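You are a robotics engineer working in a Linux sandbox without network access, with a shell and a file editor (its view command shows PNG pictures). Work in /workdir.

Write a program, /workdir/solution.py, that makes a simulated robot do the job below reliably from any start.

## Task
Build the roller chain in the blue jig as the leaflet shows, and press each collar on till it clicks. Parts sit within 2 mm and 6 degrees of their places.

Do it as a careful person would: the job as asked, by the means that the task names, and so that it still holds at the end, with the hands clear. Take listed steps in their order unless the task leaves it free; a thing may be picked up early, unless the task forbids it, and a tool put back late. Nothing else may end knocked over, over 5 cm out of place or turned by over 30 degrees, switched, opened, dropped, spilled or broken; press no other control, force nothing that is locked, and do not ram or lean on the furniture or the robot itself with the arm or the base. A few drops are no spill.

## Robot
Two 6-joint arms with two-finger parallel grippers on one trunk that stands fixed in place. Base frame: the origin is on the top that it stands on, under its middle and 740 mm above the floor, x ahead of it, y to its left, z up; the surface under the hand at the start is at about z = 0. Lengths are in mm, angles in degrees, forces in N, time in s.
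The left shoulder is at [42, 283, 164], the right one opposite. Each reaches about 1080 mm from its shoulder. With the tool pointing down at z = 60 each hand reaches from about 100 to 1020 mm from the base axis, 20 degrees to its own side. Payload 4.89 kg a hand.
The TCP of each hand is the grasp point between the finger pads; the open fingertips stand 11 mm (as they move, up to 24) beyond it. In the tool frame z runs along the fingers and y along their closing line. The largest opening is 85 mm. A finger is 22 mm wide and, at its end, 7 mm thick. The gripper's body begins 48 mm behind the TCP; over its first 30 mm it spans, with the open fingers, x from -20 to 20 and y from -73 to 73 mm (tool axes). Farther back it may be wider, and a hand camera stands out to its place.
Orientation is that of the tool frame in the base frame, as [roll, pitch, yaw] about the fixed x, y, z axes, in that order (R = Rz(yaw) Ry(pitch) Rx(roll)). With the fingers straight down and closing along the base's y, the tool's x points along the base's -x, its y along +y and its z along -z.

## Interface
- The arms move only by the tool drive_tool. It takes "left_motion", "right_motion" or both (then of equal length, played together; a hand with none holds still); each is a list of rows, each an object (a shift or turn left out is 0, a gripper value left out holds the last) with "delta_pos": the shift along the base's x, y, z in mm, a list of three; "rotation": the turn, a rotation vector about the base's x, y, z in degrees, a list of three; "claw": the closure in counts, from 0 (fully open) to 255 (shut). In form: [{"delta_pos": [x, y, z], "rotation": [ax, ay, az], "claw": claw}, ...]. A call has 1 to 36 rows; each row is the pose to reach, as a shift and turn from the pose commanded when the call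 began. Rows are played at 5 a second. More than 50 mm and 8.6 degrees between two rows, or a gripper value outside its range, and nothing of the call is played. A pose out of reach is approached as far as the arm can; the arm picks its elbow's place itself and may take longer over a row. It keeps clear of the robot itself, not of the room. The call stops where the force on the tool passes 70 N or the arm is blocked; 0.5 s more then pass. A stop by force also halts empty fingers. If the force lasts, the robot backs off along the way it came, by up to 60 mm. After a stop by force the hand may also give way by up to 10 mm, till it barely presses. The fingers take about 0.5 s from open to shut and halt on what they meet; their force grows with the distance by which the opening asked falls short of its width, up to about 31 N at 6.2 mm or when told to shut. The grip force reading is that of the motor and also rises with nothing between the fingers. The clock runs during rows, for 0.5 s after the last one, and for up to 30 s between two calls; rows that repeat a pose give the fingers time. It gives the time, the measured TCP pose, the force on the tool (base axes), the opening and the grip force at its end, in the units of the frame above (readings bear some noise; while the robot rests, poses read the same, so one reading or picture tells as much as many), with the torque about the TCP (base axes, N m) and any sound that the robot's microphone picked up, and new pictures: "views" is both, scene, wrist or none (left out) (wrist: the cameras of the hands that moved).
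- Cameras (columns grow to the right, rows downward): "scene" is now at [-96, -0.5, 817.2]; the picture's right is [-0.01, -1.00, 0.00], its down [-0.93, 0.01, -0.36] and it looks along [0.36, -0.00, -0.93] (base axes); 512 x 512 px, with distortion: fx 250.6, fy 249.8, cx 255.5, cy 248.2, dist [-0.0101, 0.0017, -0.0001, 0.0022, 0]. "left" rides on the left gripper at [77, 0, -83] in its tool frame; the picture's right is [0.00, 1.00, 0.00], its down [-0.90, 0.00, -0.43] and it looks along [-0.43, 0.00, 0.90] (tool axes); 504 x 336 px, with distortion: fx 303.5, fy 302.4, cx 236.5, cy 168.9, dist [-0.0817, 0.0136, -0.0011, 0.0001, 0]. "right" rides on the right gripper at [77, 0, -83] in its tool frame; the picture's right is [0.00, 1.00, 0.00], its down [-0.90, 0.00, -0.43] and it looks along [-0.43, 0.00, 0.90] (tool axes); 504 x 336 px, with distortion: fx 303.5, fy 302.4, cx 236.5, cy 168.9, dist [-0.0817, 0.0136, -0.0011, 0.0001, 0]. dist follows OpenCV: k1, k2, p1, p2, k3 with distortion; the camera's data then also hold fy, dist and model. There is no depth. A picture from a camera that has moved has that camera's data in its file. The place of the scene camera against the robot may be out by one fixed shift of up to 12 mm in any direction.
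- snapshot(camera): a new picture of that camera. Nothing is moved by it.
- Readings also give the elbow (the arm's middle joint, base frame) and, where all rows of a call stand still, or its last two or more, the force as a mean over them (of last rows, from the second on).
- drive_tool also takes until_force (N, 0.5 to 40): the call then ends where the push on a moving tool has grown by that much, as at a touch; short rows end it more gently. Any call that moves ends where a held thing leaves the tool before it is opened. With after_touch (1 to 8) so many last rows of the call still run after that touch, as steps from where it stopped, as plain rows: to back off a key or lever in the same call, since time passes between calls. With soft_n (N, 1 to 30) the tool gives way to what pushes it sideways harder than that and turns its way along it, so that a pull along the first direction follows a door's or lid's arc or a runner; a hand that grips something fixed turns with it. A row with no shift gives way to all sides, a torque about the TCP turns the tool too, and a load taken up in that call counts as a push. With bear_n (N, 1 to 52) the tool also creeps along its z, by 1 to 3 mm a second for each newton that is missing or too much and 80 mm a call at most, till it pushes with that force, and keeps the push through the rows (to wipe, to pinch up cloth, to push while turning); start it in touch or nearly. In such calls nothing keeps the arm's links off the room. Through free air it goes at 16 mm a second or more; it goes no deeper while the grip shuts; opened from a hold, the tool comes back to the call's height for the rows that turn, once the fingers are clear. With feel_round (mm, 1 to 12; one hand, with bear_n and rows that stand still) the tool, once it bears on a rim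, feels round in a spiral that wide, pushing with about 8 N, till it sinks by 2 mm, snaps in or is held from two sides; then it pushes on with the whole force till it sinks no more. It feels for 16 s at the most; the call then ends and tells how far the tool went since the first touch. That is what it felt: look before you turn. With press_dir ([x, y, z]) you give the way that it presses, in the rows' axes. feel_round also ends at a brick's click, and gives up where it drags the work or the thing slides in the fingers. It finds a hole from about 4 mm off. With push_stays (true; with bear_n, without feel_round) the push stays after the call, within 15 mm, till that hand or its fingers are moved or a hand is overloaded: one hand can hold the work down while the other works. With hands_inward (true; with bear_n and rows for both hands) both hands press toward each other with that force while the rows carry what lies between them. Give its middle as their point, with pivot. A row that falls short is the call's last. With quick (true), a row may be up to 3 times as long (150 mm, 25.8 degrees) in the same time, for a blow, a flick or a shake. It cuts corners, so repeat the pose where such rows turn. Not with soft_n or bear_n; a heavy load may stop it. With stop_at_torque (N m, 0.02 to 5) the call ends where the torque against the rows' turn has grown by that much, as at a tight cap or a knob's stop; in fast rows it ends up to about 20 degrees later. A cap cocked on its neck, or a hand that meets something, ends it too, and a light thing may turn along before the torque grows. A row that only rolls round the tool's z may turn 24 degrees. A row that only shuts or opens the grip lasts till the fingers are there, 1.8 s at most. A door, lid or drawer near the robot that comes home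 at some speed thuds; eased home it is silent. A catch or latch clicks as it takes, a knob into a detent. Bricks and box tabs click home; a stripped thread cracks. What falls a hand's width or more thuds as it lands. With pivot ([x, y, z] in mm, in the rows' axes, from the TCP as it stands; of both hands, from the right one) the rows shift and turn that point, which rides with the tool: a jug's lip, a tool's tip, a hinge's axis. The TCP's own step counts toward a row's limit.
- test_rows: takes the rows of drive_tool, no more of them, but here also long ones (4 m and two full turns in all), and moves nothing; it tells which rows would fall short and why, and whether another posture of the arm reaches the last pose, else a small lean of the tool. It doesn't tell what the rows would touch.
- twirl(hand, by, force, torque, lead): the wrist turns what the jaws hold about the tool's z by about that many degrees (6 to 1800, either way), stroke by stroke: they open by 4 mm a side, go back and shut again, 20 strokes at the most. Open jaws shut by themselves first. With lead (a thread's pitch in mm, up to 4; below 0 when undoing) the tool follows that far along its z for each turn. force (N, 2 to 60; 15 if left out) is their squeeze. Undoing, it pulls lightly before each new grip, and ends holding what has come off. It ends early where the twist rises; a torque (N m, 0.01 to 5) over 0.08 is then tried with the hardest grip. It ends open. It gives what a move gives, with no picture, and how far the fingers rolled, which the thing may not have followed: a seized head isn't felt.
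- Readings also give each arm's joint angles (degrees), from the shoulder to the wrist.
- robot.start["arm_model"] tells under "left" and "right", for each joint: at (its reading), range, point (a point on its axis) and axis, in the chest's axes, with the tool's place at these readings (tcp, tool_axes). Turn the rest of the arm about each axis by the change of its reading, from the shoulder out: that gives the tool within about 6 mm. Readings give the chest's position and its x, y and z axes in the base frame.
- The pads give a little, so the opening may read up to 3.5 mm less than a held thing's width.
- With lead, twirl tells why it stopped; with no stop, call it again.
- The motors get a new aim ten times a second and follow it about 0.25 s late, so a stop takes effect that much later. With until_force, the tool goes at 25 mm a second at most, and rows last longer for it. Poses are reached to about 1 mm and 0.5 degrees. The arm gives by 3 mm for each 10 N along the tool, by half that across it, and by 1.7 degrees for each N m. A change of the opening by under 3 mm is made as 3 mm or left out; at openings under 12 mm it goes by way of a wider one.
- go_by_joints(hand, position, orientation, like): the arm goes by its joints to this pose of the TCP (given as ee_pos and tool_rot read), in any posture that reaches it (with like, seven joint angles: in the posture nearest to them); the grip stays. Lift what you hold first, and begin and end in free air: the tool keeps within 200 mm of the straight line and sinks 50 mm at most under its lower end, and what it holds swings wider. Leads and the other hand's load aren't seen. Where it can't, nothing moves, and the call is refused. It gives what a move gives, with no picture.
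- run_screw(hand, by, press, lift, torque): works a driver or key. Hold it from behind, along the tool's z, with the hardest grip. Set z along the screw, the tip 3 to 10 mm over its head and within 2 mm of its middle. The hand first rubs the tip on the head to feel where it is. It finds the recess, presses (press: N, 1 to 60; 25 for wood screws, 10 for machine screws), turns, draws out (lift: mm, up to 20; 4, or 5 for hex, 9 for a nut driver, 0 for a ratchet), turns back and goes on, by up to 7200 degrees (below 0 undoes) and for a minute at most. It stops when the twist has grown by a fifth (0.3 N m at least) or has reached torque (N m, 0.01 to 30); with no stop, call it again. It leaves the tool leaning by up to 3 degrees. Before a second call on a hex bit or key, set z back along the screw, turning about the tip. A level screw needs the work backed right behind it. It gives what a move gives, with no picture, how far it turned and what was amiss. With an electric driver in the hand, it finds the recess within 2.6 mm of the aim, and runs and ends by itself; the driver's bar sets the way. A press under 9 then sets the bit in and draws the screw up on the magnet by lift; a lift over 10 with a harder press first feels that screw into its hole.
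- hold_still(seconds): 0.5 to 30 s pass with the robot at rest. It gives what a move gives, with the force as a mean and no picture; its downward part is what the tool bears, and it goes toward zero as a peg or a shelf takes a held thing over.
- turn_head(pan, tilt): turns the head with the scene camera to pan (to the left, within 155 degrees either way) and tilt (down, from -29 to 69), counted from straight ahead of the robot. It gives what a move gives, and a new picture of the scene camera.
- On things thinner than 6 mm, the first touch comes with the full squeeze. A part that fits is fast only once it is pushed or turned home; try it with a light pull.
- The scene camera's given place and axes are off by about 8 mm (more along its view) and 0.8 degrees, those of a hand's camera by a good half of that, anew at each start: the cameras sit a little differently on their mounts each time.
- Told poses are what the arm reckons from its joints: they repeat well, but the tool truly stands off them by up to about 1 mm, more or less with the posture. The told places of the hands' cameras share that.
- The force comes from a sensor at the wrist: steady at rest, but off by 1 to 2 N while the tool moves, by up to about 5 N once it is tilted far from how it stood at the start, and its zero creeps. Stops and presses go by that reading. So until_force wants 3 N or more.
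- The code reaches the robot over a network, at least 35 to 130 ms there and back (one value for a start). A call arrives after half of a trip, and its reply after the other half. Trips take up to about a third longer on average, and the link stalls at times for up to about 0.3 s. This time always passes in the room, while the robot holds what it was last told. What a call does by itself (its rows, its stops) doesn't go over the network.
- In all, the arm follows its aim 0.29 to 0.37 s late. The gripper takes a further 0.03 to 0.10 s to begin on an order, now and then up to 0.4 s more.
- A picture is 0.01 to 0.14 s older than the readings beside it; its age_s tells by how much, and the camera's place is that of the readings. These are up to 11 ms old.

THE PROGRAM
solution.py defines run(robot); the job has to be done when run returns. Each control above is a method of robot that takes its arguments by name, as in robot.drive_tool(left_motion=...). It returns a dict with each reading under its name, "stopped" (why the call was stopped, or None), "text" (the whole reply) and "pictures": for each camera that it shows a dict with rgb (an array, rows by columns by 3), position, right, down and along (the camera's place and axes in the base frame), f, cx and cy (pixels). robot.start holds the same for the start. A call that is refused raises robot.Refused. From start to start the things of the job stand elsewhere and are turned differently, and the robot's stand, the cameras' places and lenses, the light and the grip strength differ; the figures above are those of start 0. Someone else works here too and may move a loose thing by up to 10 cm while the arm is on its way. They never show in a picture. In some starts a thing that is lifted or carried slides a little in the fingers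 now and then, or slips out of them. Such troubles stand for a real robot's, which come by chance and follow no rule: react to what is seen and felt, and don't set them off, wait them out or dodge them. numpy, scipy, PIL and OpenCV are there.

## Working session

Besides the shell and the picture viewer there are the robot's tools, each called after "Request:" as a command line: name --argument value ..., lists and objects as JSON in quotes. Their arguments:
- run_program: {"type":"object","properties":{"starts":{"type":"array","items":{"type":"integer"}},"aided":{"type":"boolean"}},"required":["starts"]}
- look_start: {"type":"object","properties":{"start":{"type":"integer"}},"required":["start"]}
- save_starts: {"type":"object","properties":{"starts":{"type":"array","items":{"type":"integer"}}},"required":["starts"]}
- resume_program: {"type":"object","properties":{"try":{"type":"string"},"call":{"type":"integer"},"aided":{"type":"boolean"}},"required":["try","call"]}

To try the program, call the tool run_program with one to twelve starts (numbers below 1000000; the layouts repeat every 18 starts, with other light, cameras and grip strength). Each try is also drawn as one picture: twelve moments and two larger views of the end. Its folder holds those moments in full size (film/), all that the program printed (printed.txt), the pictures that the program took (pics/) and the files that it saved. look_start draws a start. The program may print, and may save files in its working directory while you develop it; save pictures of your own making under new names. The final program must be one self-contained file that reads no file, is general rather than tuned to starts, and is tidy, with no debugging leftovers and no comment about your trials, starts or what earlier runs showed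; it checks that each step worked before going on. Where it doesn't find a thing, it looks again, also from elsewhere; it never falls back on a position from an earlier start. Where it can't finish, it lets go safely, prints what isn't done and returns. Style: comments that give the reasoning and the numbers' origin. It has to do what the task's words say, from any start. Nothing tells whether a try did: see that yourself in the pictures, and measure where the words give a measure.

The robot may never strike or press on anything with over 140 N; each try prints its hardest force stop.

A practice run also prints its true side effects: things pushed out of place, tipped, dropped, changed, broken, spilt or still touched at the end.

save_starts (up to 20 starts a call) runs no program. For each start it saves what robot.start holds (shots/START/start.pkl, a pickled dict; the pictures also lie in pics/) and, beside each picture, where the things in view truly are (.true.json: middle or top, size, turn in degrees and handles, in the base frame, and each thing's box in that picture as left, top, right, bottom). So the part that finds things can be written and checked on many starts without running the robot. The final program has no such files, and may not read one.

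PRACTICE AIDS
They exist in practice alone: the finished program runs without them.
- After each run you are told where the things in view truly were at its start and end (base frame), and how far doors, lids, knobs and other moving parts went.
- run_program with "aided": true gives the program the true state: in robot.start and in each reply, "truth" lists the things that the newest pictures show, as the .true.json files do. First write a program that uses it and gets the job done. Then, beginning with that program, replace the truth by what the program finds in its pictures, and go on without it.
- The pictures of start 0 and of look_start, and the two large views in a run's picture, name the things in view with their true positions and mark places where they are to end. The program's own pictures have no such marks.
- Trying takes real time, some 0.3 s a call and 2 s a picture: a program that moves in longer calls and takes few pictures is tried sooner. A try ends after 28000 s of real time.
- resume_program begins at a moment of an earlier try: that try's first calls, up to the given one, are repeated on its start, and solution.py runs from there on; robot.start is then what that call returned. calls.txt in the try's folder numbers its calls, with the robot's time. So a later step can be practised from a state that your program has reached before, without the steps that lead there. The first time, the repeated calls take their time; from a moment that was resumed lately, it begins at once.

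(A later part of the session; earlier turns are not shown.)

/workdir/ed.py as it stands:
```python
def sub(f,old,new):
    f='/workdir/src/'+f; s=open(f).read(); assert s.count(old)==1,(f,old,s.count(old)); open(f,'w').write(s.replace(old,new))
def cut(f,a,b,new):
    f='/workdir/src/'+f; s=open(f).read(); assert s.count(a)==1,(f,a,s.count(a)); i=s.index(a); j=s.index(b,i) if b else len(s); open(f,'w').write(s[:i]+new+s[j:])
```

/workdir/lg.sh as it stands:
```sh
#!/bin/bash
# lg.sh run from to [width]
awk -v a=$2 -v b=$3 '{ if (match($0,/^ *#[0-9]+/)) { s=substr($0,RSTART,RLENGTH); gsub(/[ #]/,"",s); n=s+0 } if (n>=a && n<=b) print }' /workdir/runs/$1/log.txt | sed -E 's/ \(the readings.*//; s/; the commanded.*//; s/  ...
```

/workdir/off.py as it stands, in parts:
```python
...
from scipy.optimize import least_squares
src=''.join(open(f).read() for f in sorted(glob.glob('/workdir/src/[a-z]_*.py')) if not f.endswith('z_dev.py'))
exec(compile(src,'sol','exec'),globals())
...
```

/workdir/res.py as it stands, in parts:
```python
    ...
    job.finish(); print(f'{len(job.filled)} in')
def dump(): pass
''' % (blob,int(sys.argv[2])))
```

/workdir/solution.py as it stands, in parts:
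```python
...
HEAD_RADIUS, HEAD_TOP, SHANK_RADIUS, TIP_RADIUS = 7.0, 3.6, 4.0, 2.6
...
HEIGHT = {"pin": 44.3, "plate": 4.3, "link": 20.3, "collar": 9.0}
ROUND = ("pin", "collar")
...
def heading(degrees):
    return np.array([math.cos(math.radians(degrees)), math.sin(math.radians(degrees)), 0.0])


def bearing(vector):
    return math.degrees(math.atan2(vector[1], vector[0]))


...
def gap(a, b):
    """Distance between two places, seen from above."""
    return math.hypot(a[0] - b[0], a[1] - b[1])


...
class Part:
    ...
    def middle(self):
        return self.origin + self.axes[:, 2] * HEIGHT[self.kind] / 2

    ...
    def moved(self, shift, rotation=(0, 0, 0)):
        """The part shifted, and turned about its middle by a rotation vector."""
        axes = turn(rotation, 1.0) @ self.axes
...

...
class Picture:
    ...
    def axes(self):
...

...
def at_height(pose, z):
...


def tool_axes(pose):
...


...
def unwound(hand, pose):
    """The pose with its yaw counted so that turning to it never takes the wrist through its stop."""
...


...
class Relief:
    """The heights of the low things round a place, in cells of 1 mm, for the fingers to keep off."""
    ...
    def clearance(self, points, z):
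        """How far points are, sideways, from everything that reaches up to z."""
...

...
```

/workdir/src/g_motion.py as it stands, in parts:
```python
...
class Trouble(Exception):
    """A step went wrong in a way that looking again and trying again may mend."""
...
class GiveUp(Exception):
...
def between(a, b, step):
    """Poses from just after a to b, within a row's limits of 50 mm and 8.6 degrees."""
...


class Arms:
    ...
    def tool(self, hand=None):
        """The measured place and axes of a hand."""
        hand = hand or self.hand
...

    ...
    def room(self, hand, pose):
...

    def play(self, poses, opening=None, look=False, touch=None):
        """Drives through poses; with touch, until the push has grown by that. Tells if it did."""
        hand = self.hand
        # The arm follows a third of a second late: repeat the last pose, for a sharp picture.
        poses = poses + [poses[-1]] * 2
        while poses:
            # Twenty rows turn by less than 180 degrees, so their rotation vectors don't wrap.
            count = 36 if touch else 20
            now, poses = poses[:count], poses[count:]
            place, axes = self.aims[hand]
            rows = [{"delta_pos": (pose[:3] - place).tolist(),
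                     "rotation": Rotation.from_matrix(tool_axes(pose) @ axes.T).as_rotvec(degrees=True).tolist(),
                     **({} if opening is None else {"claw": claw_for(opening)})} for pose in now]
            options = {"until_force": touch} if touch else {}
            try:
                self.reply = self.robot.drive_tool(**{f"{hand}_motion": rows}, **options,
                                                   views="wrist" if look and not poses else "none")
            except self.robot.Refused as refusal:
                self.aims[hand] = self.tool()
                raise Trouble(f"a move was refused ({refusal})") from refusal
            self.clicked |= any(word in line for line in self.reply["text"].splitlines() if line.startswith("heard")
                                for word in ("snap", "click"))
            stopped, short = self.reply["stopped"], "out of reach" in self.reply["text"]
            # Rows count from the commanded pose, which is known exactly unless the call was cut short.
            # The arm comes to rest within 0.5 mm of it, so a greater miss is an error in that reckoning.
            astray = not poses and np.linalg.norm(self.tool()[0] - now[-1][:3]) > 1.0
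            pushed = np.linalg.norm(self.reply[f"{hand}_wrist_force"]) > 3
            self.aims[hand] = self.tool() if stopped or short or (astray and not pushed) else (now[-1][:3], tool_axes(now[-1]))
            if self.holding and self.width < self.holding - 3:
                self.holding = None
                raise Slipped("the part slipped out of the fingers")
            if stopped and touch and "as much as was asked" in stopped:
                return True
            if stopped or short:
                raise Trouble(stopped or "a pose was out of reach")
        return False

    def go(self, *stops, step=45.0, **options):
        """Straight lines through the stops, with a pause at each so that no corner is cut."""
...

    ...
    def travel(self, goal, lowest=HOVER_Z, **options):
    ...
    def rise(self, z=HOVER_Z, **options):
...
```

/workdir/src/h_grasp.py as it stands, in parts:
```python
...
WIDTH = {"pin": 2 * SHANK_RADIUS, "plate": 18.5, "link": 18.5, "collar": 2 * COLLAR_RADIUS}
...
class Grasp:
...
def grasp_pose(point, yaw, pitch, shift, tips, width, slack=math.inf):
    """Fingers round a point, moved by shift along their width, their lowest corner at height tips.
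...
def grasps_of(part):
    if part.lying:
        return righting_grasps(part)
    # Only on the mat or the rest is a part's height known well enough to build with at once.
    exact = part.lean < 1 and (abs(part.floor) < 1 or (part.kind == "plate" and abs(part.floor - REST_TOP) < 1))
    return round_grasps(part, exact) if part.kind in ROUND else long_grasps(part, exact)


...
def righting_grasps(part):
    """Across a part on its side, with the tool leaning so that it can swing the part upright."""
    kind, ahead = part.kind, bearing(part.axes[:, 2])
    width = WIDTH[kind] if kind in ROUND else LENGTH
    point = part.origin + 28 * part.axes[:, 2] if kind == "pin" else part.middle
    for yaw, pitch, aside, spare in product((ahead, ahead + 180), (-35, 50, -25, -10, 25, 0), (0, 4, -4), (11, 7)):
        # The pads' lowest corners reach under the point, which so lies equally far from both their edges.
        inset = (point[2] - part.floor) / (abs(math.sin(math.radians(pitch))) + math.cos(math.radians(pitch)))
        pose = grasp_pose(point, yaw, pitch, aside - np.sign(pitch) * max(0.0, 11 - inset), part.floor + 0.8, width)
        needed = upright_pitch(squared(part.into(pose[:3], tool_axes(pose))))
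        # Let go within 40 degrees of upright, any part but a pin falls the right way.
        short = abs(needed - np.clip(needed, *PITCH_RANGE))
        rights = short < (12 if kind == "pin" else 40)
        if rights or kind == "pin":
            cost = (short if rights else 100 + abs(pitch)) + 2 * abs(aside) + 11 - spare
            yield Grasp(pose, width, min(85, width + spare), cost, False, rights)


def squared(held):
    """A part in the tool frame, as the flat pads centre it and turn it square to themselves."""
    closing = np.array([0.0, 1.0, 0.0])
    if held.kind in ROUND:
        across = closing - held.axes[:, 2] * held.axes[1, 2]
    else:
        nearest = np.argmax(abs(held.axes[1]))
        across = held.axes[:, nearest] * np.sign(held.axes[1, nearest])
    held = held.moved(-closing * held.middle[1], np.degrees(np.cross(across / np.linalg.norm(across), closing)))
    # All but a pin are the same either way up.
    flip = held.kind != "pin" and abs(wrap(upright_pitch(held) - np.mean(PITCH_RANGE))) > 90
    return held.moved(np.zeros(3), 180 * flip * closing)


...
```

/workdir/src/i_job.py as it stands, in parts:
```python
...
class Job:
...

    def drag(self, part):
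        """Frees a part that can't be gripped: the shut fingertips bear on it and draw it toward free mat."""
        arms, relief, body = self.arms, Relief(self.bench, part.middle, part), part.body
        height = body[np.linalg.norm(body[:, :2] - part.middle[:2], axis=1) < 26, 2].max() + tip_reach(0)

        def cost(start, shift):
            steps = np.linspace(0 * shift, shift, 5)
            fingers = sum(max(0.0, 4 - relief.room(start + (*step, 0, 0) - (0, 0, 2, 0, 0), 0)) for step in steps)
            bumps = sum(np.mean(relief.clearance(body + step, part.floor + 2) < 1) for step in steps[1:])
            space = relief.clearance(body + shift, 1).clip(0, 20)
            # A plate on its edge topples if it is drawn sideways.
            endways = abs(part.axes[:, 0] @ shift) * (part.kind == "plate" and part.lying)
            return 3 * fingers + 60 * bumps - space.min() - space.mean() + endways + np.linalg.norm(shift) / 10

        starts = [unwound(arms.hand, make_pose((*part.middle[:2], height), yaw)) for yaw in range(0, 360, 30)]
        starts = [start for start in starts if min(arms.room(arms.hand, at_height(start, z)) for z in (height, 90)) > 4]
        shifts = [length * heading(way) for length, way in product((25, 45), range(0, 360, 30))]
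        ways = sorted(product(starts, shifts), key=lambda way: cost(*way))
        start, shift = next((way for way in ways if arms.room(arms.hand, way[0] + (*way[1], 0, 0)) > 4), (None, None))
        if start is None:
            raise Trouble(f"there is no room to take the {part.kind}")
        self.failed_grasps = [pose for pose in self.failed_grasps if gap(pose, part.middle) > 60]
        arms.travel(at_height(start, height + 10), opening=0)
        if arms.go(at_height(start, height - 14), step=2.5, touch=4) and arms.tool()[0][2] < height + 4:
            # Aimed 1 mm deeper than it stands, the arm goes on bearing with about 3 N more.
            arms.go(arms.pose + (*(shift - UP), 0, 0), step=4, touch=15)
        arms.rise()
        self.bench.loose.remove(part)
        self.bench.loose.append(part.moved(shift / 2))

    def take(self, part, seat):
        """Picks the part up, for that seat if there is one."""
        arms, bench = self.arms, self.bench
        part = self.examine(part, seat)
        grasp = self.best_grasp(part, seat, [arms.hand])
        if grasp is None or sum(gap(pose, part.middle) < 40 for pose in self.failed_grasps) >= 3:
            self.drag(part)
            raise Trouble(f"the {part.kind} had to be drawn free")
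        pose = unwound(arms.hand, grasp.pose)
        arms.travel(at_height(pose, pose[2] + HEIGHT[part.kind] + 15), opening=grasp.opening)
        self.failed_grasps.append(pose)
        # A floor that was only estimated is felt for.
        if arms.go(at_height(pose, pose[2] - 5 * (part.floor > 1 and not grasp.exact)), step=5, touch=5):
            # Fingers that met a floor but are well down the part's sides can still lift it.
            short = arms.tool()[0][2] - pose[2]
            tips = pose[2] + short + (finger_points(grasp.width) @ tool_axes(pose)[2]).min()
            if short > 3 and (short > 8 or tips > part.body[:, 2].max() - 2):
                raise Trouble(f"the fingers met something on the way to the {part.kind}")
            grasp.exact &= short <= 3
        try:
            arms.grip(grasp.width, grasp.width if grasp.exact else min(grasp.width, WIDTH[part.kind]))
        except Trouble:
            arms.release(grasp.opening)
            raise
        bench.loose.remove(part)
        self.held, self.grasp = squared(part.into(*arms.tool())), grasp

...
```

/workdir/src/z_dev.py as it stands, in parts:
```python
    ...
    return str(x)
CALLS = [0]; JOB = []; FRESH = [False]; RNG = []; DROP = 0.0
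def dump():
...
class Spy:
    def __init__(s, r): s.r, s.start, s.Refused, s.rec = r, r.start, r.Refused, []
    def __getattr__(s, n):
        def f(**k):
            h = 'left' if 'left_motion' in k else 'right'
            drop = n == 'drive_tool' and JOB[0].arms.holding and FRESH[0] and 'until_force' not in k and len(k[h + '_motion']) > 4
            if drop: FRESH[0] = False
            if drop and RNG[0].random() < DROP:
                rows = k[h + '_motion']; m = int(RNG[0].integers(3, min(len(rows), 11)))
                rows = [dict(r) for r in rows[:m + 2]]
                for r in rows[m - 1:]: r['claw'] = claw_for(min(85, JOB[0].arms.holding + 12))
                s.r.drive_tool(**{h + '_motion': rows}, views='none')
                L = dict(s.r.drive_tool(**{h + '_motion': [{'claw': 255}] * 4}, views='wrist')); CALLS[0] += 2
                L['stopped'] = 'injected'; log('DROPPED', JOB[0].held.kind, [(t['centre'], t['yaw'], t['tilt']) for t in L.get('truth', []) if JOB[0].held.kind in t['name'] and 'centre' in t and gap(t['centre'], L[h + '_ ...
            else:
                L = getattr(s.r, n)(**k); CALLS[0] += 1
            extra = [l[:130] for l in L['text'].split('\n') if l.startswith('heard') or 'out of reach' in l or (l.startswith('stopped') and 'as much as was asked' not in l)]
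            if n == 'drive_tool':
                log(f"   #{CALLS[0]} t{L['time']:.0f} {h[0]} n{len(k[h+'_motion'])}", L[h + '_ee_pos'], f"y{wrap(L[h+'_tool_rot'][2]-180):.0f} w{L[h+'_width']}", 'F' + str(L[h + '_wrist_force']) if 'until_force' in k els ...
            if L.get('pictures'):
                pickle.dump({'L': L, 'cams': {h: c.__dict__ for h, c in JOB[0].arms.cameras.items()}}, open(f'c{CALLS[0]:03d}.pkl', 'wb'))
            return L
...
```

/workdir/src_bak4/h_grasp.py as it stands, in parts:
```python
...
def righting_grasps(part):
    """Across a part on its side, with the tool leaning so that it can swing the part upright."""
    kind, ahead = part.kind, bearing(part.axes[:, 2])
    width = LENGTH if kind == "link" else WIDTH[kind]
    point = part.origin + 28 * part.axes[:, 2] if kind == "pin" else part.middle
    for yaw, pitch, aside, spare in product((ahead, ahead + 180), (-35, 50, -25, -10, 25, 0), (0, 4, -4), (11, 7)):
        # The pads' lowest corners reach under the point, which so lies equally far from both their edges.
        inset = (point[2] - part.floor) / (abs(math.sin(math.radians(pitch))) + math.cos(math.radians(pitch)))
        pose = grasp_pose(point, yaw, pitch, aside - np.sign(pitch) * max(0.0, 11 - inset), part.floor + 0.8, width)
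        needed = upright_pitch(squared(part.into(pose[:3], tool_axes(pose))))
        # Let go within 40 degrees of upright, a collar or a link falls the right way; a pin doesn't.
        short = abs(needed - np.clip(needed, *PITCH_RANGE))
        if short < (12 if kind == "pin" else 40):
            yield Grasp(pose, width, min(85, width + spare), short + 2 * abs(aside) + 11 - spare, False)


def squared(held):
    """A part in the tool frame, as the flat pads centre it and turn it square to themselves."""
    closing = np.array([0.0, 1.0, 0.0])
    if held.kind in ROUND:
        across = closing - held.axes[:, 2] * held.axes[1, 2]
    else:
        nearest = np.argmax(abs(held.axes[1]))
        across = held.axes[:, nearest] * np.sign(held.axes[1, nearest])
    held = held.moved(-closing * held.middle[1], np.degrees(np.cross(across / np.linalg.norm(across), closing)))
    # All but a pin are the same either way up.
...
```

```bash
cd /workdir; ./lg.sh 022_start65 133 160 200; echo; ./lg.sh 023_start40 159 168 230; ls -la --time-style=full-iso runs/02[234]*/log.txt runs/021*/log.txt | cut -c30-
```

```text
   #134 t412 l n5 [187.6, -197.3, 220.2] y3 w85.2   PIC
   #135 t416 l n7 [119.8, -228.4, 220.2] y0 w85.2   PIC
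#135 handiest ((pin[193.5, -219.6, 5.5] y-27 l95 s0.93), pin[75, 0, 32.3] y0 s1.00) -> pin[193.5, -219.6, 5.5] y-27 l95 s0.93
   #136 t422 l n11 [193.8, -219.9, 190.5] y63 w18.8   PIC
#136 look_at (pin[193.5, -219.6, 5.5] y-27 l95 s0.93, G(left [190.8, -224.8, 25.1, 62.9, 0] o19.0 c227 rough), 190) -> (pic, pin[193, -218.7, 5.5] y-26 l95 s0.95)
   #137 t427 l n5 [192.8, -218.7, 90] y64 w18.8   PIC
#137 look_at (pin[193, -218.7, 5.5] y-26 l95 s0.95, G(left [190.5, -223.9, 25.1, 64, 0] o19.0 c225 rough), 90.00) -> (pic, pin[192.4, -218.6, 5.5] y-25 l95 s0.81)
#137 measure  -> pin[192.6, -218.6, 5.5] y-25 l95 s0.87
   #138 t431 l n5 [192.2, -218.6, 48.7] y60 w0.0
   #139 t433 l n12 [192.7, -219.1, 34.4] y60 w0.0 F[0.6, 0.3, 1.2] TOUCH
   #140 t436 l n9 [204.9, -240, 33.5] y60 w0.0 F[0.9, 0.2, -0.6]
   #141 t438 l n4 [204.6, -240.3, 90.1] y60 w0.0
#141 drag (pin[192.6, -218.6, 5.5] y-25 l95 s0.87) -> None
#141 take (pin[193.5, -219.6, 5.5] y-27 l95 s0.93, pin[75, 0, 32.3] y0 s1.00) RAISED Trouble('the pin had to be drawn free')
PRINT Trying again, as the pin had to be drawn free.
   #142 t439 l n3 [204.6, -240.3, 90] y60 w0.0
#142 handiest ((pin[198.8, -229.4, 5.5] y-25 l95 s0.87), pin[75, 0, 32.3] y0 s1.00) -> pin[198.8, -229.4, 5.5] y-25 l95 s0.87
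   #143 t441 l n5 [198.3, -228.5, 189.8] y65 w18.8   PIC
#143 look_at (pin[198.8, -229.4, 5.5] y-25 l95 s0.87, G(left [196.4, -234.7, 25.1, 64.9, 0] o19.0 c225 rough), 190) -> (pic, pin[193.8, -219.3, 5.5] y-27 l95 s0.91)
   #144 t445 l n5 [194.6, -219.9, 90] y62 w18.8   PIC
#144 look_at (pin[193.8, -219.3, 5.5] y-27 l95 s0.91, G(left [191.1, -224.4, 25.1, 62.6, 0] o19.0 c225 rough), 90.00) -> (pic, pin[193.4, -218.8, 5.5] y-26 l95 s0.89)
#144 measure  -> pin[191.9, -221.9, 17.5] y-27 l95 s0.79
   #145 t449 l n4 [188.4, -227.8, 97.9] y63 w14.8
   #146 t453 l n15 [188.5, -228.1, 33.2] y63 w14.8 F[1, -0.4, 0.9]
   #147 t455 l n4 [188.5, -228, 33.8] y63 w0.0
   #148 t457 l n4 [188.5, -228, 33.8] y63 w14.8
#148 take (pin[198.8, -229.4, 5.5] y-25 l95 s0.87, pin[75, 0, 32.3] y0 s1.00) RAISED Trouble('the fingers closed to 0 mm, not 8')
PRINT Trying again, as the fingers closed to 0 mm, not 8.
   #149 t458 l n4 [188.4, -227.8, 90.4] y63 w14.8
#149 handiest ((pin[191.9, -221.9, 17.5] y-27 l95 s0.79), pin[75, 0, 32.3] y0 s1.00) -> pin[191.9, -221.9, 17.5] y-27 l95 s0.79
   #150 t463 l n20 [190.7, -223.1, 173.3] y-87 w18.8
   #151 t465 l n6 [191.2, -222.3, 189.6] y-117 w18.8   PIC
#151 look_at (pin[191.9, -221.9, 17.5] y-27 l95 s0.79, G(left [189.3, -227.1, 37.1, -116.7, 0] o19.0 c231 rough), 190) -> (pic, pin[197.8, -222.1, 5.5] y-31 l95 s0.83)
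   #152 t470 l n5 [197.3, -221.8, 89.9] y-121 w18.8   PIC
#152 look_at (pin[197.8, -222.1, 5.5] y-31 l95 s0.83, G(left [194.9, -227.1, 25.1, -120.7, 0] o19.0 c225 rough), 90.00) -> (pic, pin[198, -222.3, 5.5] y-31 l95 s0.83)
#152 measure  -> pin[197.9, -222.2, 5.5] y-31 l95 s0.82
   #153 t477 l n20 [197.3, -221.7, 90] y30 w0.0
   #154 t478 l n4 [197.7, -222.5, 48.3] y30 w0.0
   #155 t481 l n12 [197.7, -222.8, 34.1] y30 w0.0 F[0.4, 0.2, 1.4] TOUCH
   #156 t483 l n9 [197.7, -247.4, 32.8] y30 w0.0 F[0.9, 0.7, -0.4]
   #157 t485 l n4 [197.5, -247.4, 90] y30 w0.0
#157 drag (pin[197.9, -222.2, 5.5] y-31 l95 s0.82) -> None
#157 take (pin[191.9, -221.9, 17.5] y-27 l95 s0.79, pin[75, 0, 32.3] y0 s1.00) RAISED Trouble('the pin had to be drawn free')
PRINT Trying again, as the pin had to be drawn free.
   #158 t486 l n3 [197.5, -247.4, 89.9] y30 w0.0
#158 handiest ((pin[197.9, -234.7, 5.5] y-31 l95 s0.82), pin[75, 0, 32.3] y0 s1.00) -> pin[197.9, -234.7, 5.5] y-31 l95 s0.82
   #159 t491 l n20 [197.9, -234.4, 190] y-121 w18.8
   #160 t492 l n2 [197.8, -234.4, 189.9] y-121 w18.8   PIC
#160 look_at (pin[197.9, -234.7, 5.5] y-31 l95 s0.82, G(left [191.3, -245.8, 26.6, -120.9, -10] o19.0 c205 rough), 190) -> (pic, pin[197.3, -221.6, 5.5] y-30 l95 s0.84)

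   #160 t459 l n5 [149.3, -288, 220.3] y-90 w85.3   PIC
   #161 t465 l n6 [190.3, -156.4, 219.5] y-90 w85.3   PIC
#161 handiest ((plate[140.2, -282.7, 11.9] y89 l90 s0.90), plate[50, 0, 40.4] y0 s1.00) -> plate[140.2, -282.7, 11.9] y89 l90 s0.90
   #162 t473 l n14 [140.2, -282.8, 190.3] y-0 w85.3   PIC
#162 look_at (plate[140.2, -282.7, 11.9] y89 l90 s0.90, G(left [144.2, -282.7, 18.6, -0.7, 50] o85 c128 rough), 190) -> (pic, plate[139.5, -290.3, 11.9] y87 l90 s0.81)
   #163 t479 l n5 [140.1, -245.3, 89.7] y-3 w85.3   PIC
#163 look_at (plate[139.5, -290.3, 11.9] y87 l90 s0.81, G(left [143.5, -290.5, 18.6, -2.9, 50] o85 c125 rough), 90.00) -> (pic, None)
#163 measure  -> plate[135.6, -289.6, 11.9] y88 l115 s0.88
#163 drag (plate[135.6, -289.6, 11.9] y88 l115 s0.88) RAISED Trouble('there is no room to take the plate')
#163 take (plate[140.2, -282.7, 11.9] y89 l90 s0.90, plate[50, 0, 40.4] y0 s1.00) RAISED Trouble('there is no room to take the plate')
PRINT Trying again, as there is no room to take the plate.
   #164 t484 l n3 [140, -245.3, 89.8] y-3 w85.3
#164 handiest ((plate[135.6, -289.6, 11.9] y88 l115 s0.88), plate[50, 0, 40.4] y0 s1.00) -> plate[135.6, -289.6, 11.9] y88 l115 s0.88
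   #165 t487 l n5 [135.6, -269.5, 190.1] y-3 w85.3   PIC
#165 look_at (plate[135.6, -289.6, 11.9] y88 l115 s0.88, G(left [139.6, -289.8, 18.3, -2.9, 50] o85 c148 rough), 190) -> (pic, plate[139.5, -290.4, 11.9] y88 l90 s0.85)
   #166 t493 l n5 [160.1, -270.6, 89.9] y-2 w85.3   PIC
#166 look_at (plate[139.5, -290.4, 11.9] y88 l90 s0.85, G(left [143.5, -290.5, 18.6, -2, 50] o85 c125 rough), 90.00) -> (pic, None)
#166 measure  -> plate[134.9, -289.7, 12.7] y87 l116 s0.91
#166 drag (plate[134.9, -289.7, 12.7] y87 l116 s0.91) RAISED Trouble('there is no room to take the plate')
#166 take (plate[135.6, -289.6, 11.9] y88 l115 s0.88, plate[50, 0, 40.4] y0 s1.00) RAISED Trouble('there is no room to take the plate')
PRINT Trying again, as there is no room to take the plate.
   #167 t498 l n3 [160, -270.6, 90] y-2 w85.3
#167 handiest ((plate[134.9, -289.7, 12.7] y87 l116 s0.91), plate[50, 0, 40.4] y0 s1.00) -> plate[134.9, -289.7, 12.7] y87 l116 s0.91
   #168 t500 l n5 [135.2, -269.5, 190] y-4 w85.3   PIC
#168 look_at (plate[134.9, -289.7, 12.7] y87 l116 s0.91, G(left [138.8, -289.9, 18.6, -3.6, 50] o85 c149 rough), 190) -> (pic, plate[139.3, -290.1, 11.9] y88 l90 s0.82)
4 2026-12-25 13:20:56.741669013 +0000 runs/021_start65/log.txt
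9 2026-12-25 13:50:42.667814534 +0000 runs/022_start65/log.txt
1 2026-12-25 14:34:06.063692469 +0000 runs/023_start40/log.txt
6 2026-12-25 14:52:18.394338981 +0000 runs/024_start61/log.txt
```

```bash
cd /workdir; cat > e.py <<'E'
from ed import *
sub('h_grasp.py','''        rights = short < (12 if kind == "pin" else 40)
        if rights or kind == "pin":
            cost = (short if rights else 100 + abs(pitch)) + 2 * abs(aside) + 11 - spare
            yield Grasp(pose, width, min(85, width + spare), cost, False, rights)
''','''        if short < (12 if kind == "pin" else 40):
            yield Grasp(pose, width, min(85, width + spare), short + 2 * abs(aside) + 11 - spare, False)


def moving_grasps(pin):
    """Where a lying pin can't be swung upright, it is moved first: by its shank, its head or both its ends."""
    holds = [*((along, 0, 0, WIDTH["pin"]) for along in (28, 17, 37, 44)), (-5, 0, 0, 2 * HEAD_RADIUS),
             *((HEIGHT["pin"] / 2, 90, shift, HEIGHT["pin"]) for shift in (0, 7, -7))]
    for (along, turned, shift, width), flip, pitch, spare in product(holds, (0, 180), (0, 20, -20), (11, 6)):
        pose = grasp_pose(pin.origin + along * pin.axes[:, 2], bearing(pin.axes[:, 2]) + turned + flip, pitch, shift,
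                          pin.floor + 0.8, width, slack=2.0)
        yield Grasp(pose, width, width + spare, 100 + abs(along - 25) + abs(shift) + abs(pitch) + 11 - spare, False, False)
''')
sub('h_grasp.py','''        return righting_grasps(part)
''','''        return [*righting_grasps(part), *(moving_grasps(part) if part.kind == "pin" else ())]
''')
sub('h_grasp.py','''    if held.kind in ROUND:
        across = closing''','''    if held.kind in ROUND and abs(held.axes[1, 2]) < 0.7:
        across = closing''')
sub('g_motion.py','''    def play(self, poses, opening=None, look=False, touch=None):
        """Drives through poses; with touch, until the push has grown by that. Tells if it did."""''','''    def play(self, poses, opening=None, look=False, touch=None, bear=None):
        """Drives through poses; with touch, until the push has grown by that, and tells if it did.

        With bear, the tool keeps pushing down with that force.
        """''')
sub('g_motion.py','''            options = {"until_force": touch} if touch else {}
''','''            options = {"until_force": touch} if touch else {"bear_n": bear, "press_dir": [0, 0, -1]} if bear else {}
''')
sub('g_motion.py','''            self.aims[hand] = self.tool() if stopped or short or (astray and not pushed) else (now[-1][:3], tool_axes(now[-1]))
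''','''            unknown = stopped or short or bear or (astray and not pushed)
            self.aims[hand] = self.tool() if unknown else (now[-1][:3], tool_axes(now[-1]))
''')
cut('i_job.py','''    def drag(self, part):''','''    def take(self''','''    def drag(self, part):
        """Frees a part that can't be gripped: the shut fingertips bear on it and draw it toward free mat."""
        arms, relief, body = self.arms, Relief(self.bench, part.middle, part), part.body
        near = body[np.linalg.norm(body[:, :2] - part.middle[:2], axis=1) < 26]
        top = near[near[:, 2] > near[:, 2].max() - 1].mean(0)

        def cost(start, shift):
            steps = np.linspace(0 * shift, shift, 5)
            fingers = sum(max(0.0, 4 - relief.room(start + (*step, 0, 0) - (0, 0, 2, 0, 0), 0)) for step in steps)
            bumps = sum(np.mean(relief.clearance(body + step, part.floor + 2) < 1) for step in steps[1:])
            space = relief.clearance(body + shift, 1).clip(0, 20)
            # A plate on its edge topples if it is drawn sideways.
            endways = abs(part.axes[:, 0] @ shift) * (part.kind == "plate" and part.lying)
            return 3 * fingers + 60 * bumps - space.min() - space.mean() + endways + abs(start[4]) + np.linalg.norm(shift) / 10

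        starts = [unwound(arms.hand, grasp_pose(top, yaw, pitch, -7 * np.sign(pitch), top[2], 0, slack=0.5))
                  for yaw, pitch in product(range(0, 360, 30), (0, 15, -15, 35, -35))]
        starts = [start for start in starts if min(arms.room(arms.hand, at_height(start, z)) for z in (start[2], 90)) > 4]
        shifts = [length * heading(way) for length, way in product((25, 45), range(0, 360, 30))]
        ways = sorted(product(starts, shifts), key=lambda way: cost(*way))
        start, shift = next((way for way in ways if arms.room(arms.hand, way[0] + (*way[1], 0, 0)) > 4), (None, None))
        if start is None:
            raise Trouble(f"there is no room to take the {part.kind}")
        self.failed_grasps = [pose for pose in self.failed_grasps if gap(pose, part.middle) > 60]
        arms.travel(at_height(start, start[2] + 10), opening=0)
        if arms.go(at_height(start, start[2] - 14), step=2.5, touch=4) and arms.tool()[0][2] < start[2] + 4:
            arms.play([arms.pose] * 3 + between(arms.pose, arms.pose + (*shift, 0, 0), 4), bear=6)
        arms.rise()
        self.bench.loose.remove(part)
        self.bench.loose.append(part.moved(shift / 2))

''')
sub('z_dev.py','''            h = 'left' if 'left_motion' in k else 'right'
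''','''            h = 'left' if 'left_motion' in k else 'right'
            s.n += 1
            if s.n == LIMIT[0]: raise GiveUp('dev limit')
''')
sub('z_dev.py',"s.r, s.start, s.Refused, s.rec = r, r.start, r.Refused, []","s.r, s.start, s.Refused, s.n = r, r.start, r.Refused, 0")
sub('z_dev.py',"CALLS = [0];","LIMIT = [560]; CALLS = [0];")
sub('z_dev.py',"if 'until_force' in k else '', 'TOUCH'","if 'until_force' in k or 'bear_n' in k else '', 'TOUCH'")
E
python3 e.py; sed -i 's/^def dump(): pass/def dump(): pass\nLIMIT[0]=40/' res.py
(timeout 550 python3 t34.py pin 017_start65 017_start54 017_start67 > o1.txt 2>&1 &); timeout 550 python3 t34.py pin 017_start58 017_start61 015_start44; sleep 8; cat o1.txt
python3 res.py 0 1 015_start40:159 017_start65:133; cat >> solution.py <<'E'
_mg = moving_grasps
def moving_grasps(pin): return [replace(g, opening=30) for g in _mg(pin) if g.width == 8]
LIMIT[0]=24
E
```

```text
017_start58 [265. -40.   0.] 30 moved 9 3 tmax 0 [351 255]y-21 fing | [311 -47]y62 fing
017_start61 [266. -40.   0.] 30 moved 5 3 tmax 0 [299 -51]y94 fing | [264 139]y152 fing | [325 -95]y36 fing
015_start44 [265. -39.   0.] 30 moved 11 3 tmax 0 
017_start65 [ 266. -240.    0.] 30 moved 12 4 tmax 0 
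017_start54 [265. -40.   0.] 30 moved 8 3 tmax 0 [224 -21]y71 fing
1941 solution.py
```

Request:
resume_program --try "017_start65" --call 133 --aided true

```text
start 65: the program ran to its end; ended at 512 s after 30 calls; force stops 0; side effects: none; picture: runs/025_start65/film.png
truly, at the start (base frame, mm): outer plate middle [244.0, -561.0, 18.0], turned -71.0 degrees; outer plate middle [286.0, -546.0, 18.0], turned -71.0 degrees; outer plate middle [327.0, -532.0, 18.0], turned -71.0 degrees; chain pin middle [498.0, 12.0, 22.0], turned 93.0 degrees; outer plate middle [369.0, -517.0, 18.0], turned -71.0 degrees; roller link middle [365.0, -224.0, 10.0], turned -161.0 degrees; roller link middle [44.0, -132.0, 10.0], turned -142.0 degrees; roller link middle [170.0, -356.0, 10.0], turned -90.0 degrees; white pin board middle [315.0, 5.0, 9.0], turned -90.0 degrees; leaflet middle [556.0, -291.0, 133.0], turned -86.0 degrees; sanding pad middle [375.0, 185.0, 13.0]; plate rest middle [306.0, -539.0, 8.0], turned -71.0 degrees; dish middle [268.0, 190.0, 8.0], turned -90.0 degrees; leaflet middle [629.0, 320.0, 133.0], turned -90.0 degrees; case lid middle [375.0, 305.0, 17.0], turned -90.0 degrees
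truly, at the end (base frame, mm): chain pin middle [265.0, -315.0, 32.0], turned -41.0 degrees; outer plate middle [244.0, -561.0, 18.0], turned -71.0 degrees; chain pin middle [265.0, -215.0, 32.0], turned 117.0 degrees; outer plate middle [286.0, -546.0, 18.0], turned -71.0 degrees; chain pin middle [52.0, -228.0, 5.0], turned -90.0 degrees; outer plate middle [327.0, -532.0, 18.0], turned -71.0 degrees; chain pin middle [265.0, -265.0, 32.0], turned 108.0 degrees; outer plate middle [369.0, -517.0, 18.0], turned -71.0 degrees; roller link middle [365.0, -224.0, 10.0], turned -161.0 degrees; roller link middle [44.0, -132.0, 10.0], turned -142.0 degrees; roller link middle [170.0, -356.0, 10.0], turned -90.0 degrees; collar middle [115.0, -227.0, 5.0], turned -38.0 degrees; collar middle [148.0, -147.0, 5.0], turned 68.0 degrees; collar middle [175.0, -212.0, 5.0], turned 110.0 degrees; collar middle [356.0, -308.0, 5.0], turned -140.0 degrees
#156 Not done: dev limit.
#163 3 in
time 512.2 calls 163
```

```bash
cd /workdir; ./lg.sh 025_start65 137 160 200 | grep -v "look_at\|handiest"
```

```text
   #137 t428 l n5 [192.9, -219, 90.4] y63 w30.4   PIC
#137 measure  -> pin[191.2, -221.5, 17.5] y-26 l95 s0.79
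   #138 t433 l n3 [188.5, -226.5, 96.7] y64 w30.4
   #139 t437 l n15 [188.5, -226.9, 33] y64 w30.4 F[0.9, 0.9, 2]
   #140 t439 l n4 [188.8, -226.9, 33.6] y64 w0.0
   #141 t441 l n4 [188.2, -226.7, 33] y64 w30.0
#141 take (pin[193.4, -219.6, 5.5] y-27 l95 s0.95, pin[75, 0, 32.3] y0 s1.00) RAISED Trouble('the fingers closed to 0 mm, not 8')
PRINT Trying again, as the fingers closed to 0 mm, not 8.
   #142 t442 l n4 [188.3, -226.8, 90.3] y64 w30.0
   #143 t447 l n20 [190.6, -222.6, 174.1] y-86 w30.0
   #144 t449 l n6 [190.7, -221.7, 189.9] y-116 w30.0   PIC
   #145 t455 l n5 [204, -225.6, 90.3] y-127 w30.0   PIC
#145 measure  -> pin[204.2, -226.6, 5.5] y-37 l95 s0.82
   #146 t461 l n7 [188.8, -246.8, 86.4] y-127 w30.0
   #147 t465 l n14 [188.8, -246.7, 27.6] y-127 w30.0 F[1.3, 0.4, 0.5]
   #148 t466 l n4 [188.8, -247.8, 30.4] y-127 w0.0
   #149 t469 l n4 [188.7, -247.8, 30.6] y-127 w30.0
#149 take (pin[191.2, -221.5, 17.5] y-26 l95 s0.79, pin[75, 0, 32.3] y0 s1.00) RAISED Trouble('the fingers closed to 0 mm, not 8')
PRINT Trying again, as the fingers closed to 0 mm, not 8.
   #150 t470 l n4 [188.9, -246.8, 87.1] y-127 w30.0
   #151 t473 l n7 [204, -226.2, 190] y-127 w30.0   PIC
   #152 t479 l n5 [194.2, -219.4, 90] y-117 w30.0   PIC
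#152 measure  -> pin[194.5, -220.3, 5.5] y-27 l95 s0.81
   #153 t488 l n20 [185.7, -237.5, 89.7] y39 w30.0
   #154 t490 l n7 [184, -239.6, 84.4] y62 w30.0
   #155 t494 l n14 [184.5, -240.3, 25.1] y62 w30.0 F[0.5, 0.3, -0.1]
   #156 t495 l n4 [184.5, -240.3, 25.1] y62 w8.0
#156 take (pin[204.2, -226.6, 5.5] y-37 l95 s0.82, pin[75, 0, 32.3] y0 s1.00) -> pin[-22.4, 0, 19.6] y-90 l85 s0.81 G(left [184.5, -239.7, 25.1, 62.6, 0] o30 c234 rough)
#156 set_aside () RAISED GiveUp('dev limit')
PRINT Not done: dev limit.
   #157 t500 l n16 [29.6, -228.9, 39.2] y3 w8.0
   #158 t502 l n11 [29.4, -229.4, 25.1] y3 w8.0 F[1, -0.5, 1.1] TOUCH
   #159 t503 l n4 [29.4, -229.4, 25.1] y3 w29.6
   #160 t505 l n4 [29.6, -229.3, 89.6] y3 w29.6
#160 set_aside () -> None
```

```bash
cd /workdir; ls; wc -l src/*; cat mk.sh
```

```text
__pycache__
b0.txt
b1.pkl
b1.txt
cal1.py
cal_left.npy
cal_right.npy
cands.pkl
collect2.py
data.py
e.py
ed.py
ev.sh
exp1.py
exp2.py
exp3.py
lg.sh
lib0.py
lib1.py
meas.py
mech.py
mk.sh
mont.py
o1.txt
o2.txt
off.py
pics
pv.py
res.py
runs
shots
sits.pkl
solution.py
src
src_bak1
src_bak2
src_bak3
src_bak4
start0
stats.pkl
survey.pkl
t.py
t10.py
t11.py
t12.py
t13.py
t14.py
t15.py
t16.py
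t17.py
t18.py
t19.py
t2.py
t20.py
t21.py
t22.py
t23.py
t24.py
t25.py
t26.py
t27.py
t28.py
t29.py
t3.py
t30.py
t31.py
t32.py
t33.py
t34.py
t4.py
t5.py
t6.py
t7.py
t8.py
t9.py
v
    68 src/a_head.py
   145 src/b_shapes.py
   236 src/c_picture.py
    68 src/collect.py
   262 src/d_find.py
   118 src/e_arm.py
   207 src/f_bench.py
   187 src/g_motion.py
   139 src/h_grasp.py
   494 src/i_job.py
    84 src/z_dev.py
  2008 total
#!/bin/bash
# mk.sh [final | drop probability]
cd /workdir
if [ "$1" = final ]; then cat $(ls src/[a-y]_*.py) > solution.py; else cat src/[a-z]_*.py > solution.py; echo "DROP = ${1:-0.0}" >> solution.py; fi
python3 -m py_compile solution.py && wc -l solution.py
```

```bash
cd /workdir; cat src/a_head.py src/b_shapes.py
```

```text
"""Builds the roller chain of the leaflet in the blue jig.

The leaflet's steps: four pins head down into the pockets, two outer plates over pins 1-2 and 3-4,
three roller links (post to pin 1, pins 2-3, pin 4 to post), two more outer plates, four collars.

The holes forgive about 2 mm, while a hand camera's told place is 5 mm out. So each hand first
calibrates its camera on the jig. Parts are then found by their flat top faces (their sides only
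mirror the mat), measured again close up, measured in the fingers, set down by feel and checked.
Lengths are in mm, angles in degrees, forces in N.
"""
import math
from collections import Counter
from contextlib import suppress
from copy import copy
from dataclasses import dataclass, replace
from functools import cache, cached_property
from itertools import combinations, pairwise, product

import cv2
import numpy as np
from scipy import ndimage
from scipy.linalg import null_space
from scipy.sparse.csgraph import dijkstra
from scipy.spatial.transform import Rotation

# Sizes, measured with the calibrated hand cameras; the pitch is on the jig's label.
PITCH = 50.0
JIG_HALF = (160.2, 26.0)
JIG_TOP = 14.0
POCKET_RADIUS, POCKET_FLOOR = 7.55, 10.2
POST_X, WASHER_RADIUS, POST_TOP = 125.0, 10.0, 32.4
HEAD_RADIUS, HEAD_TOP, SHANK_RADIUS, TIP_RADIUS = 7.0, 3.6, 4.0, 2.6
EYE_RADIUS, HOLE_RADIUS, WAIST = 12.0, 4.55, 8.65
LENGTH = PITCH + 2 * EYE_RADIUS
COLLAR_RADIUS, BORE_RADIUS = 8.5, 4.4
HEIGHT = {"pin": 44.3, "plate": 4.3, "link": 20.3, "collar": 9.0}
ROUND = ("pin", "collar")
REST_TOP, BOARD_TOP, FENCE_TOP = 16.0, 12.0, 42.0
POCKETS = (-75.0, -25.0, 25.0, 75.0)

UP = np.array([0.0, 0.0, 1.0])


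def turn(axis, degrees):
    return Rotation.from_rotvec(np.radians(degrees) * np.asarray(axis, float)).as_matrix()


def heading(degrees):
    return np.array([math.cos(math.radians(degrees)), math.sin(math.radians(degrees)), 0.0])


def bearing(vector):
    return math.degrees(math.atan2(vector[1], vector[0]))


def wrap(angle, period=360.0):
    return (angle + period / 2) % period - period / 2


def ramp(values, zero, one):
    return np.clip((values - zero) / (one - zero), 0.0, 1.0)


def gap(a, b):
    """Distance between two places, seen from above."""
    return math.hypot(a[0] - b[0], a[1] - b[1])


# ---------------------------------------------------------------------------------------------
# Shapes. An outline is an array of edge points, each with its tangent: shape (n, 2, 3).
# ---------------------------------------------------------------------------------------------

def arc(x, z, radius, count, start=0.0, span=360.0):
    angles = np.radians(start + span * (np.arange(count) + 0.5) / count)
    cos, sin, flat = np.cos(angles), np.sin(angles), np.zeros(count)
    return np.stack([np.c_[x + radius * cos, radius * sin, flat + z], np.c_[-sin, cos, flat]], axis=1)


def segment(a, b, count):
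    a, b = np.array(a, float), np.array(b, float)
    points = a + (b - a) * (np.arange(count)[:, None] + 0.5) / count
    return np.stack([points, np.tile((b - a) / np.linalg.norm(b - a), (count, 1))], axis=1)


def placed(outline, origin, axes):
    result = outline @ axes.T
    result[:, 0] += origin
    return result


def plate_contour():
    """Round an outer plate or a roller link, anticlockwise: two eyes, and a waist that bows in by 1.8 mm."""
    x = np.linspace(18, -18, 11)
    bow = 1.8 / 18 ** 2
    waist = np.stack([np.c_[x, WAIST + bow * x * x, 0 * x], np.c_[0 * x - 1, -2 * bow * x, 0 * x]], axis=1)
    half = np.concatenate([arc(PITCH / 2, 0, EYE_RADIUS, 20, -100, 200), waist])
    return np.concatenate([half, half * (-1, -1, 1)])


def raised(outline, z):
    return placed(outline, z * UP, np.eye(3))


def jig_rim():
    length, width = JIG_HALF
    corners = [(-length, -width), (length, -width), (length, width), (-length, width)]
    return np.concatenate([segment((*corners[k - 1], JIG_TOP), (*corners[k], JIG_TOP), 60 if k % 2 else 14)
                           for k in range(4)])


# A part's frame has its origin in the middle of its underside, z up and x along its length.
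CONTOUR = {"plate": plate_contour(), "link": plate_contour(), "collar": arc(0, 0, COLLAR_RADIUS, 32)}
HOLES = {kind: [arc(x, 0, HOLE_RADIUS, 12) for x in (-PITCH / 2, PITCH / 2)] for kind in ("plate", "link")}
HOLES["collar"] = [arc(0, 0, BORE_RADIUS, 12)]
OUTLINE = {kind: raised(np.concatenate([CONTOUR[kind], *HOLES[kind]]), HEIGHT[kind]) for kind in CONTOUR}
OUTLINE["pin"] = np.concatenate([arc(0, HEAD_TOP, HEAD_RADIUS, 28), arc(0, HEIGHT["pin"], TIP_RADIUS, 16)])
# Points on a part's upper face, clear of its edges, and the colour that they show.
FACE = {"pin": arc(0, HEAD_TOP, 5.6, 24)[:, 0], "collar": arc(0, HEIGHT["collar"], 6.5, 24)[:, 0],
        **{kind: np.linspace((-15, 0, HEIGHT[kind]), (15, 0, HEIGHT[kind]), 12) for kind in ("plate", "link")}}
COLOUR = {kind: "brass" if kind == "collar" else "grey" for kind in HEIGHT}
# Rims, as x, z and radius, whose hulls make up the whole part.
PIECES = {kind: [np.concatenate([arc(*rim, 24)[:, 0] for rim in piece]) for piece in pieces] for kind, pieces in {
    "pin": [[(0, 0, HEAD_RADIUS), (0, HEAD_TOP, HEAD_RADIUS)],
            [(0, HEAD_TOP, SHANK_RADIUS), (0, 41, SHANK_RADIUS), (0, HEIGHT["pin"], TIP_RADIUS)]],
    "plate": [product((-PITCH / 2, PITCH / 2), (0, HEIGHT["plate"]), [EYE_RADIUS])],
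    "link": [product((-PITCH / 2, PITCH / 2), (0, HEIGHT["link"]), [EYE_RADIUS])],
    "collar": [[(0, 0, COLLAR_RADIUS), (0, HEIGHT["collar"], COLLAR_RADIUS)]]}.items()}
JIG_RIM = jig_rim()
JIG_MARKS = np.concatenate([arc(x, JIG_TOP, POCKET_RADIUS, 20) for x in POCKETS]
                           + [arc(x, JIG_TOP + HEIGHT["plate"], WASHER_RADIUS, 24) for x in (-POST_X, POST_X)])
# The bar, then its washers, posts and bolts.
JIG_SOLIDS = [JIG_RIM] + [arc(side * x, z, radius, 12) for side in (1, -1) for x, z, radius in (
    (POST_X, JIG_TOP + HEIGHT["plate"], WASHER_RADIUS), (POST_X, POST_TOP, SHANK_RADIUS), (150, 18.0, 6.5))]


@dataclass(eq=False)
class Part:
    kind: str
    origin: np.ndarray
    axes: np.ndarray
    score: float = 1.0

    @property
    def middle(self):
        return self.origin + self.axes[:, 2] * HEIGHT[self.kind] / 2

    @property
    def lean(self):
        return math.degrees(math.atan2(gap(self.axes[:, 2], UP), self.axes[2, 2]))

    @property
    def lying(self):
        return self.lean > 50

    @property
    def top(self):
        return self.origin + self.axes[:, 2] * HEIGHT[self.kind]

    @property
    def body(self):
        """Points whose hull is the part."""
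        return self.origin + np.concatenate(PIECES[self.kind]) @ self.axes.T

    @property
    def floor(self):
        return float(self.body[:, 2].min())

    def meets(self, points, margin):
        """Whether any of the points is within that margin of the box round the part."""
        local, body = (points - self.origin) @ self.axes, np.concatenate(PIECES[self.kind])
        return bool(((local > body.min(0) - margin) & (local < body.max(0) + margin)).all(1).any())

    def moved(self, shift, rotation=(0, 0, 0)):
        """The part shifted, and turned about its middle by a rotation vector."""
        axes = turn(rotation, 1.0) @ self.axes
        return replace(self, origin=self.middle + shift - axes[:, 2] * HEIGHT[self.kind] / 2, axes=axes)

    def out_of(self, origin, axes):
        """The part, given in a frame, in that frame's parent."""
        return replace(self, origin=origin + axes @ self.origin, axes=axes @ self.axes)

    def into(self, origin, axes):
        return replace(self, origin=(self.origin - origin) @ axes, axes=axes.T @ self.axes)


def resting(kind, place, yaw=0.0, lying=False):
    """A part at rest with its middle over a place on its floor. A lying pin slopes from head to tip."""
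    slope = math.degrees(math.atan((HEAD_RADIUS - SHANK_RADIUS) / (41 - HEAD_TOP))) if kind == "pin" else 0
    part = Part(kind, np.zeros(3), turn(UP, yaw) @ turn((1, 0, 0), 90 + slope if lying else 0))
    return part.moved(place - np.r_[part.middle[:2], part.floor])


def settled(part):
    """The part as it comes to rest when it is let go just over the mat."""
    yaw = bearing(part.axes[:, 2]) + 90 if part.lying else bearing(part.axes[:, 0])
    return resting(part.kind, part.middle * (1, 1, 0), yaw, part.lying)


def tip_reach(opening):
    """How far the fingertips stand beyond the TCP; found by touching the bench at these openings."""
    return float(np.interp(opening, (18, 32, 52, 68, 85), (24.3, 23.3, 20.5, 16.6, 10.8)))


def finger_boxes(opening):
    """Boxes round one finger in the tool frame, as (half width in x, y from, y to, z from, z to).

    They are the pad, its carrier and the linkage, which reaches the told 73 mm when open.
    """
    tip, inner = tip_reach(opening), opening / 2
    return [(11, inner, inner + 7.5, tip - 38, tip), (11, inner + 5, inner + 15, tip - 38, tip - 6),
            (16, inner + 3, inner + 33, tip - 60, tip - 37), (20, inner + 3, 73, -80, tip - 56)]
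```

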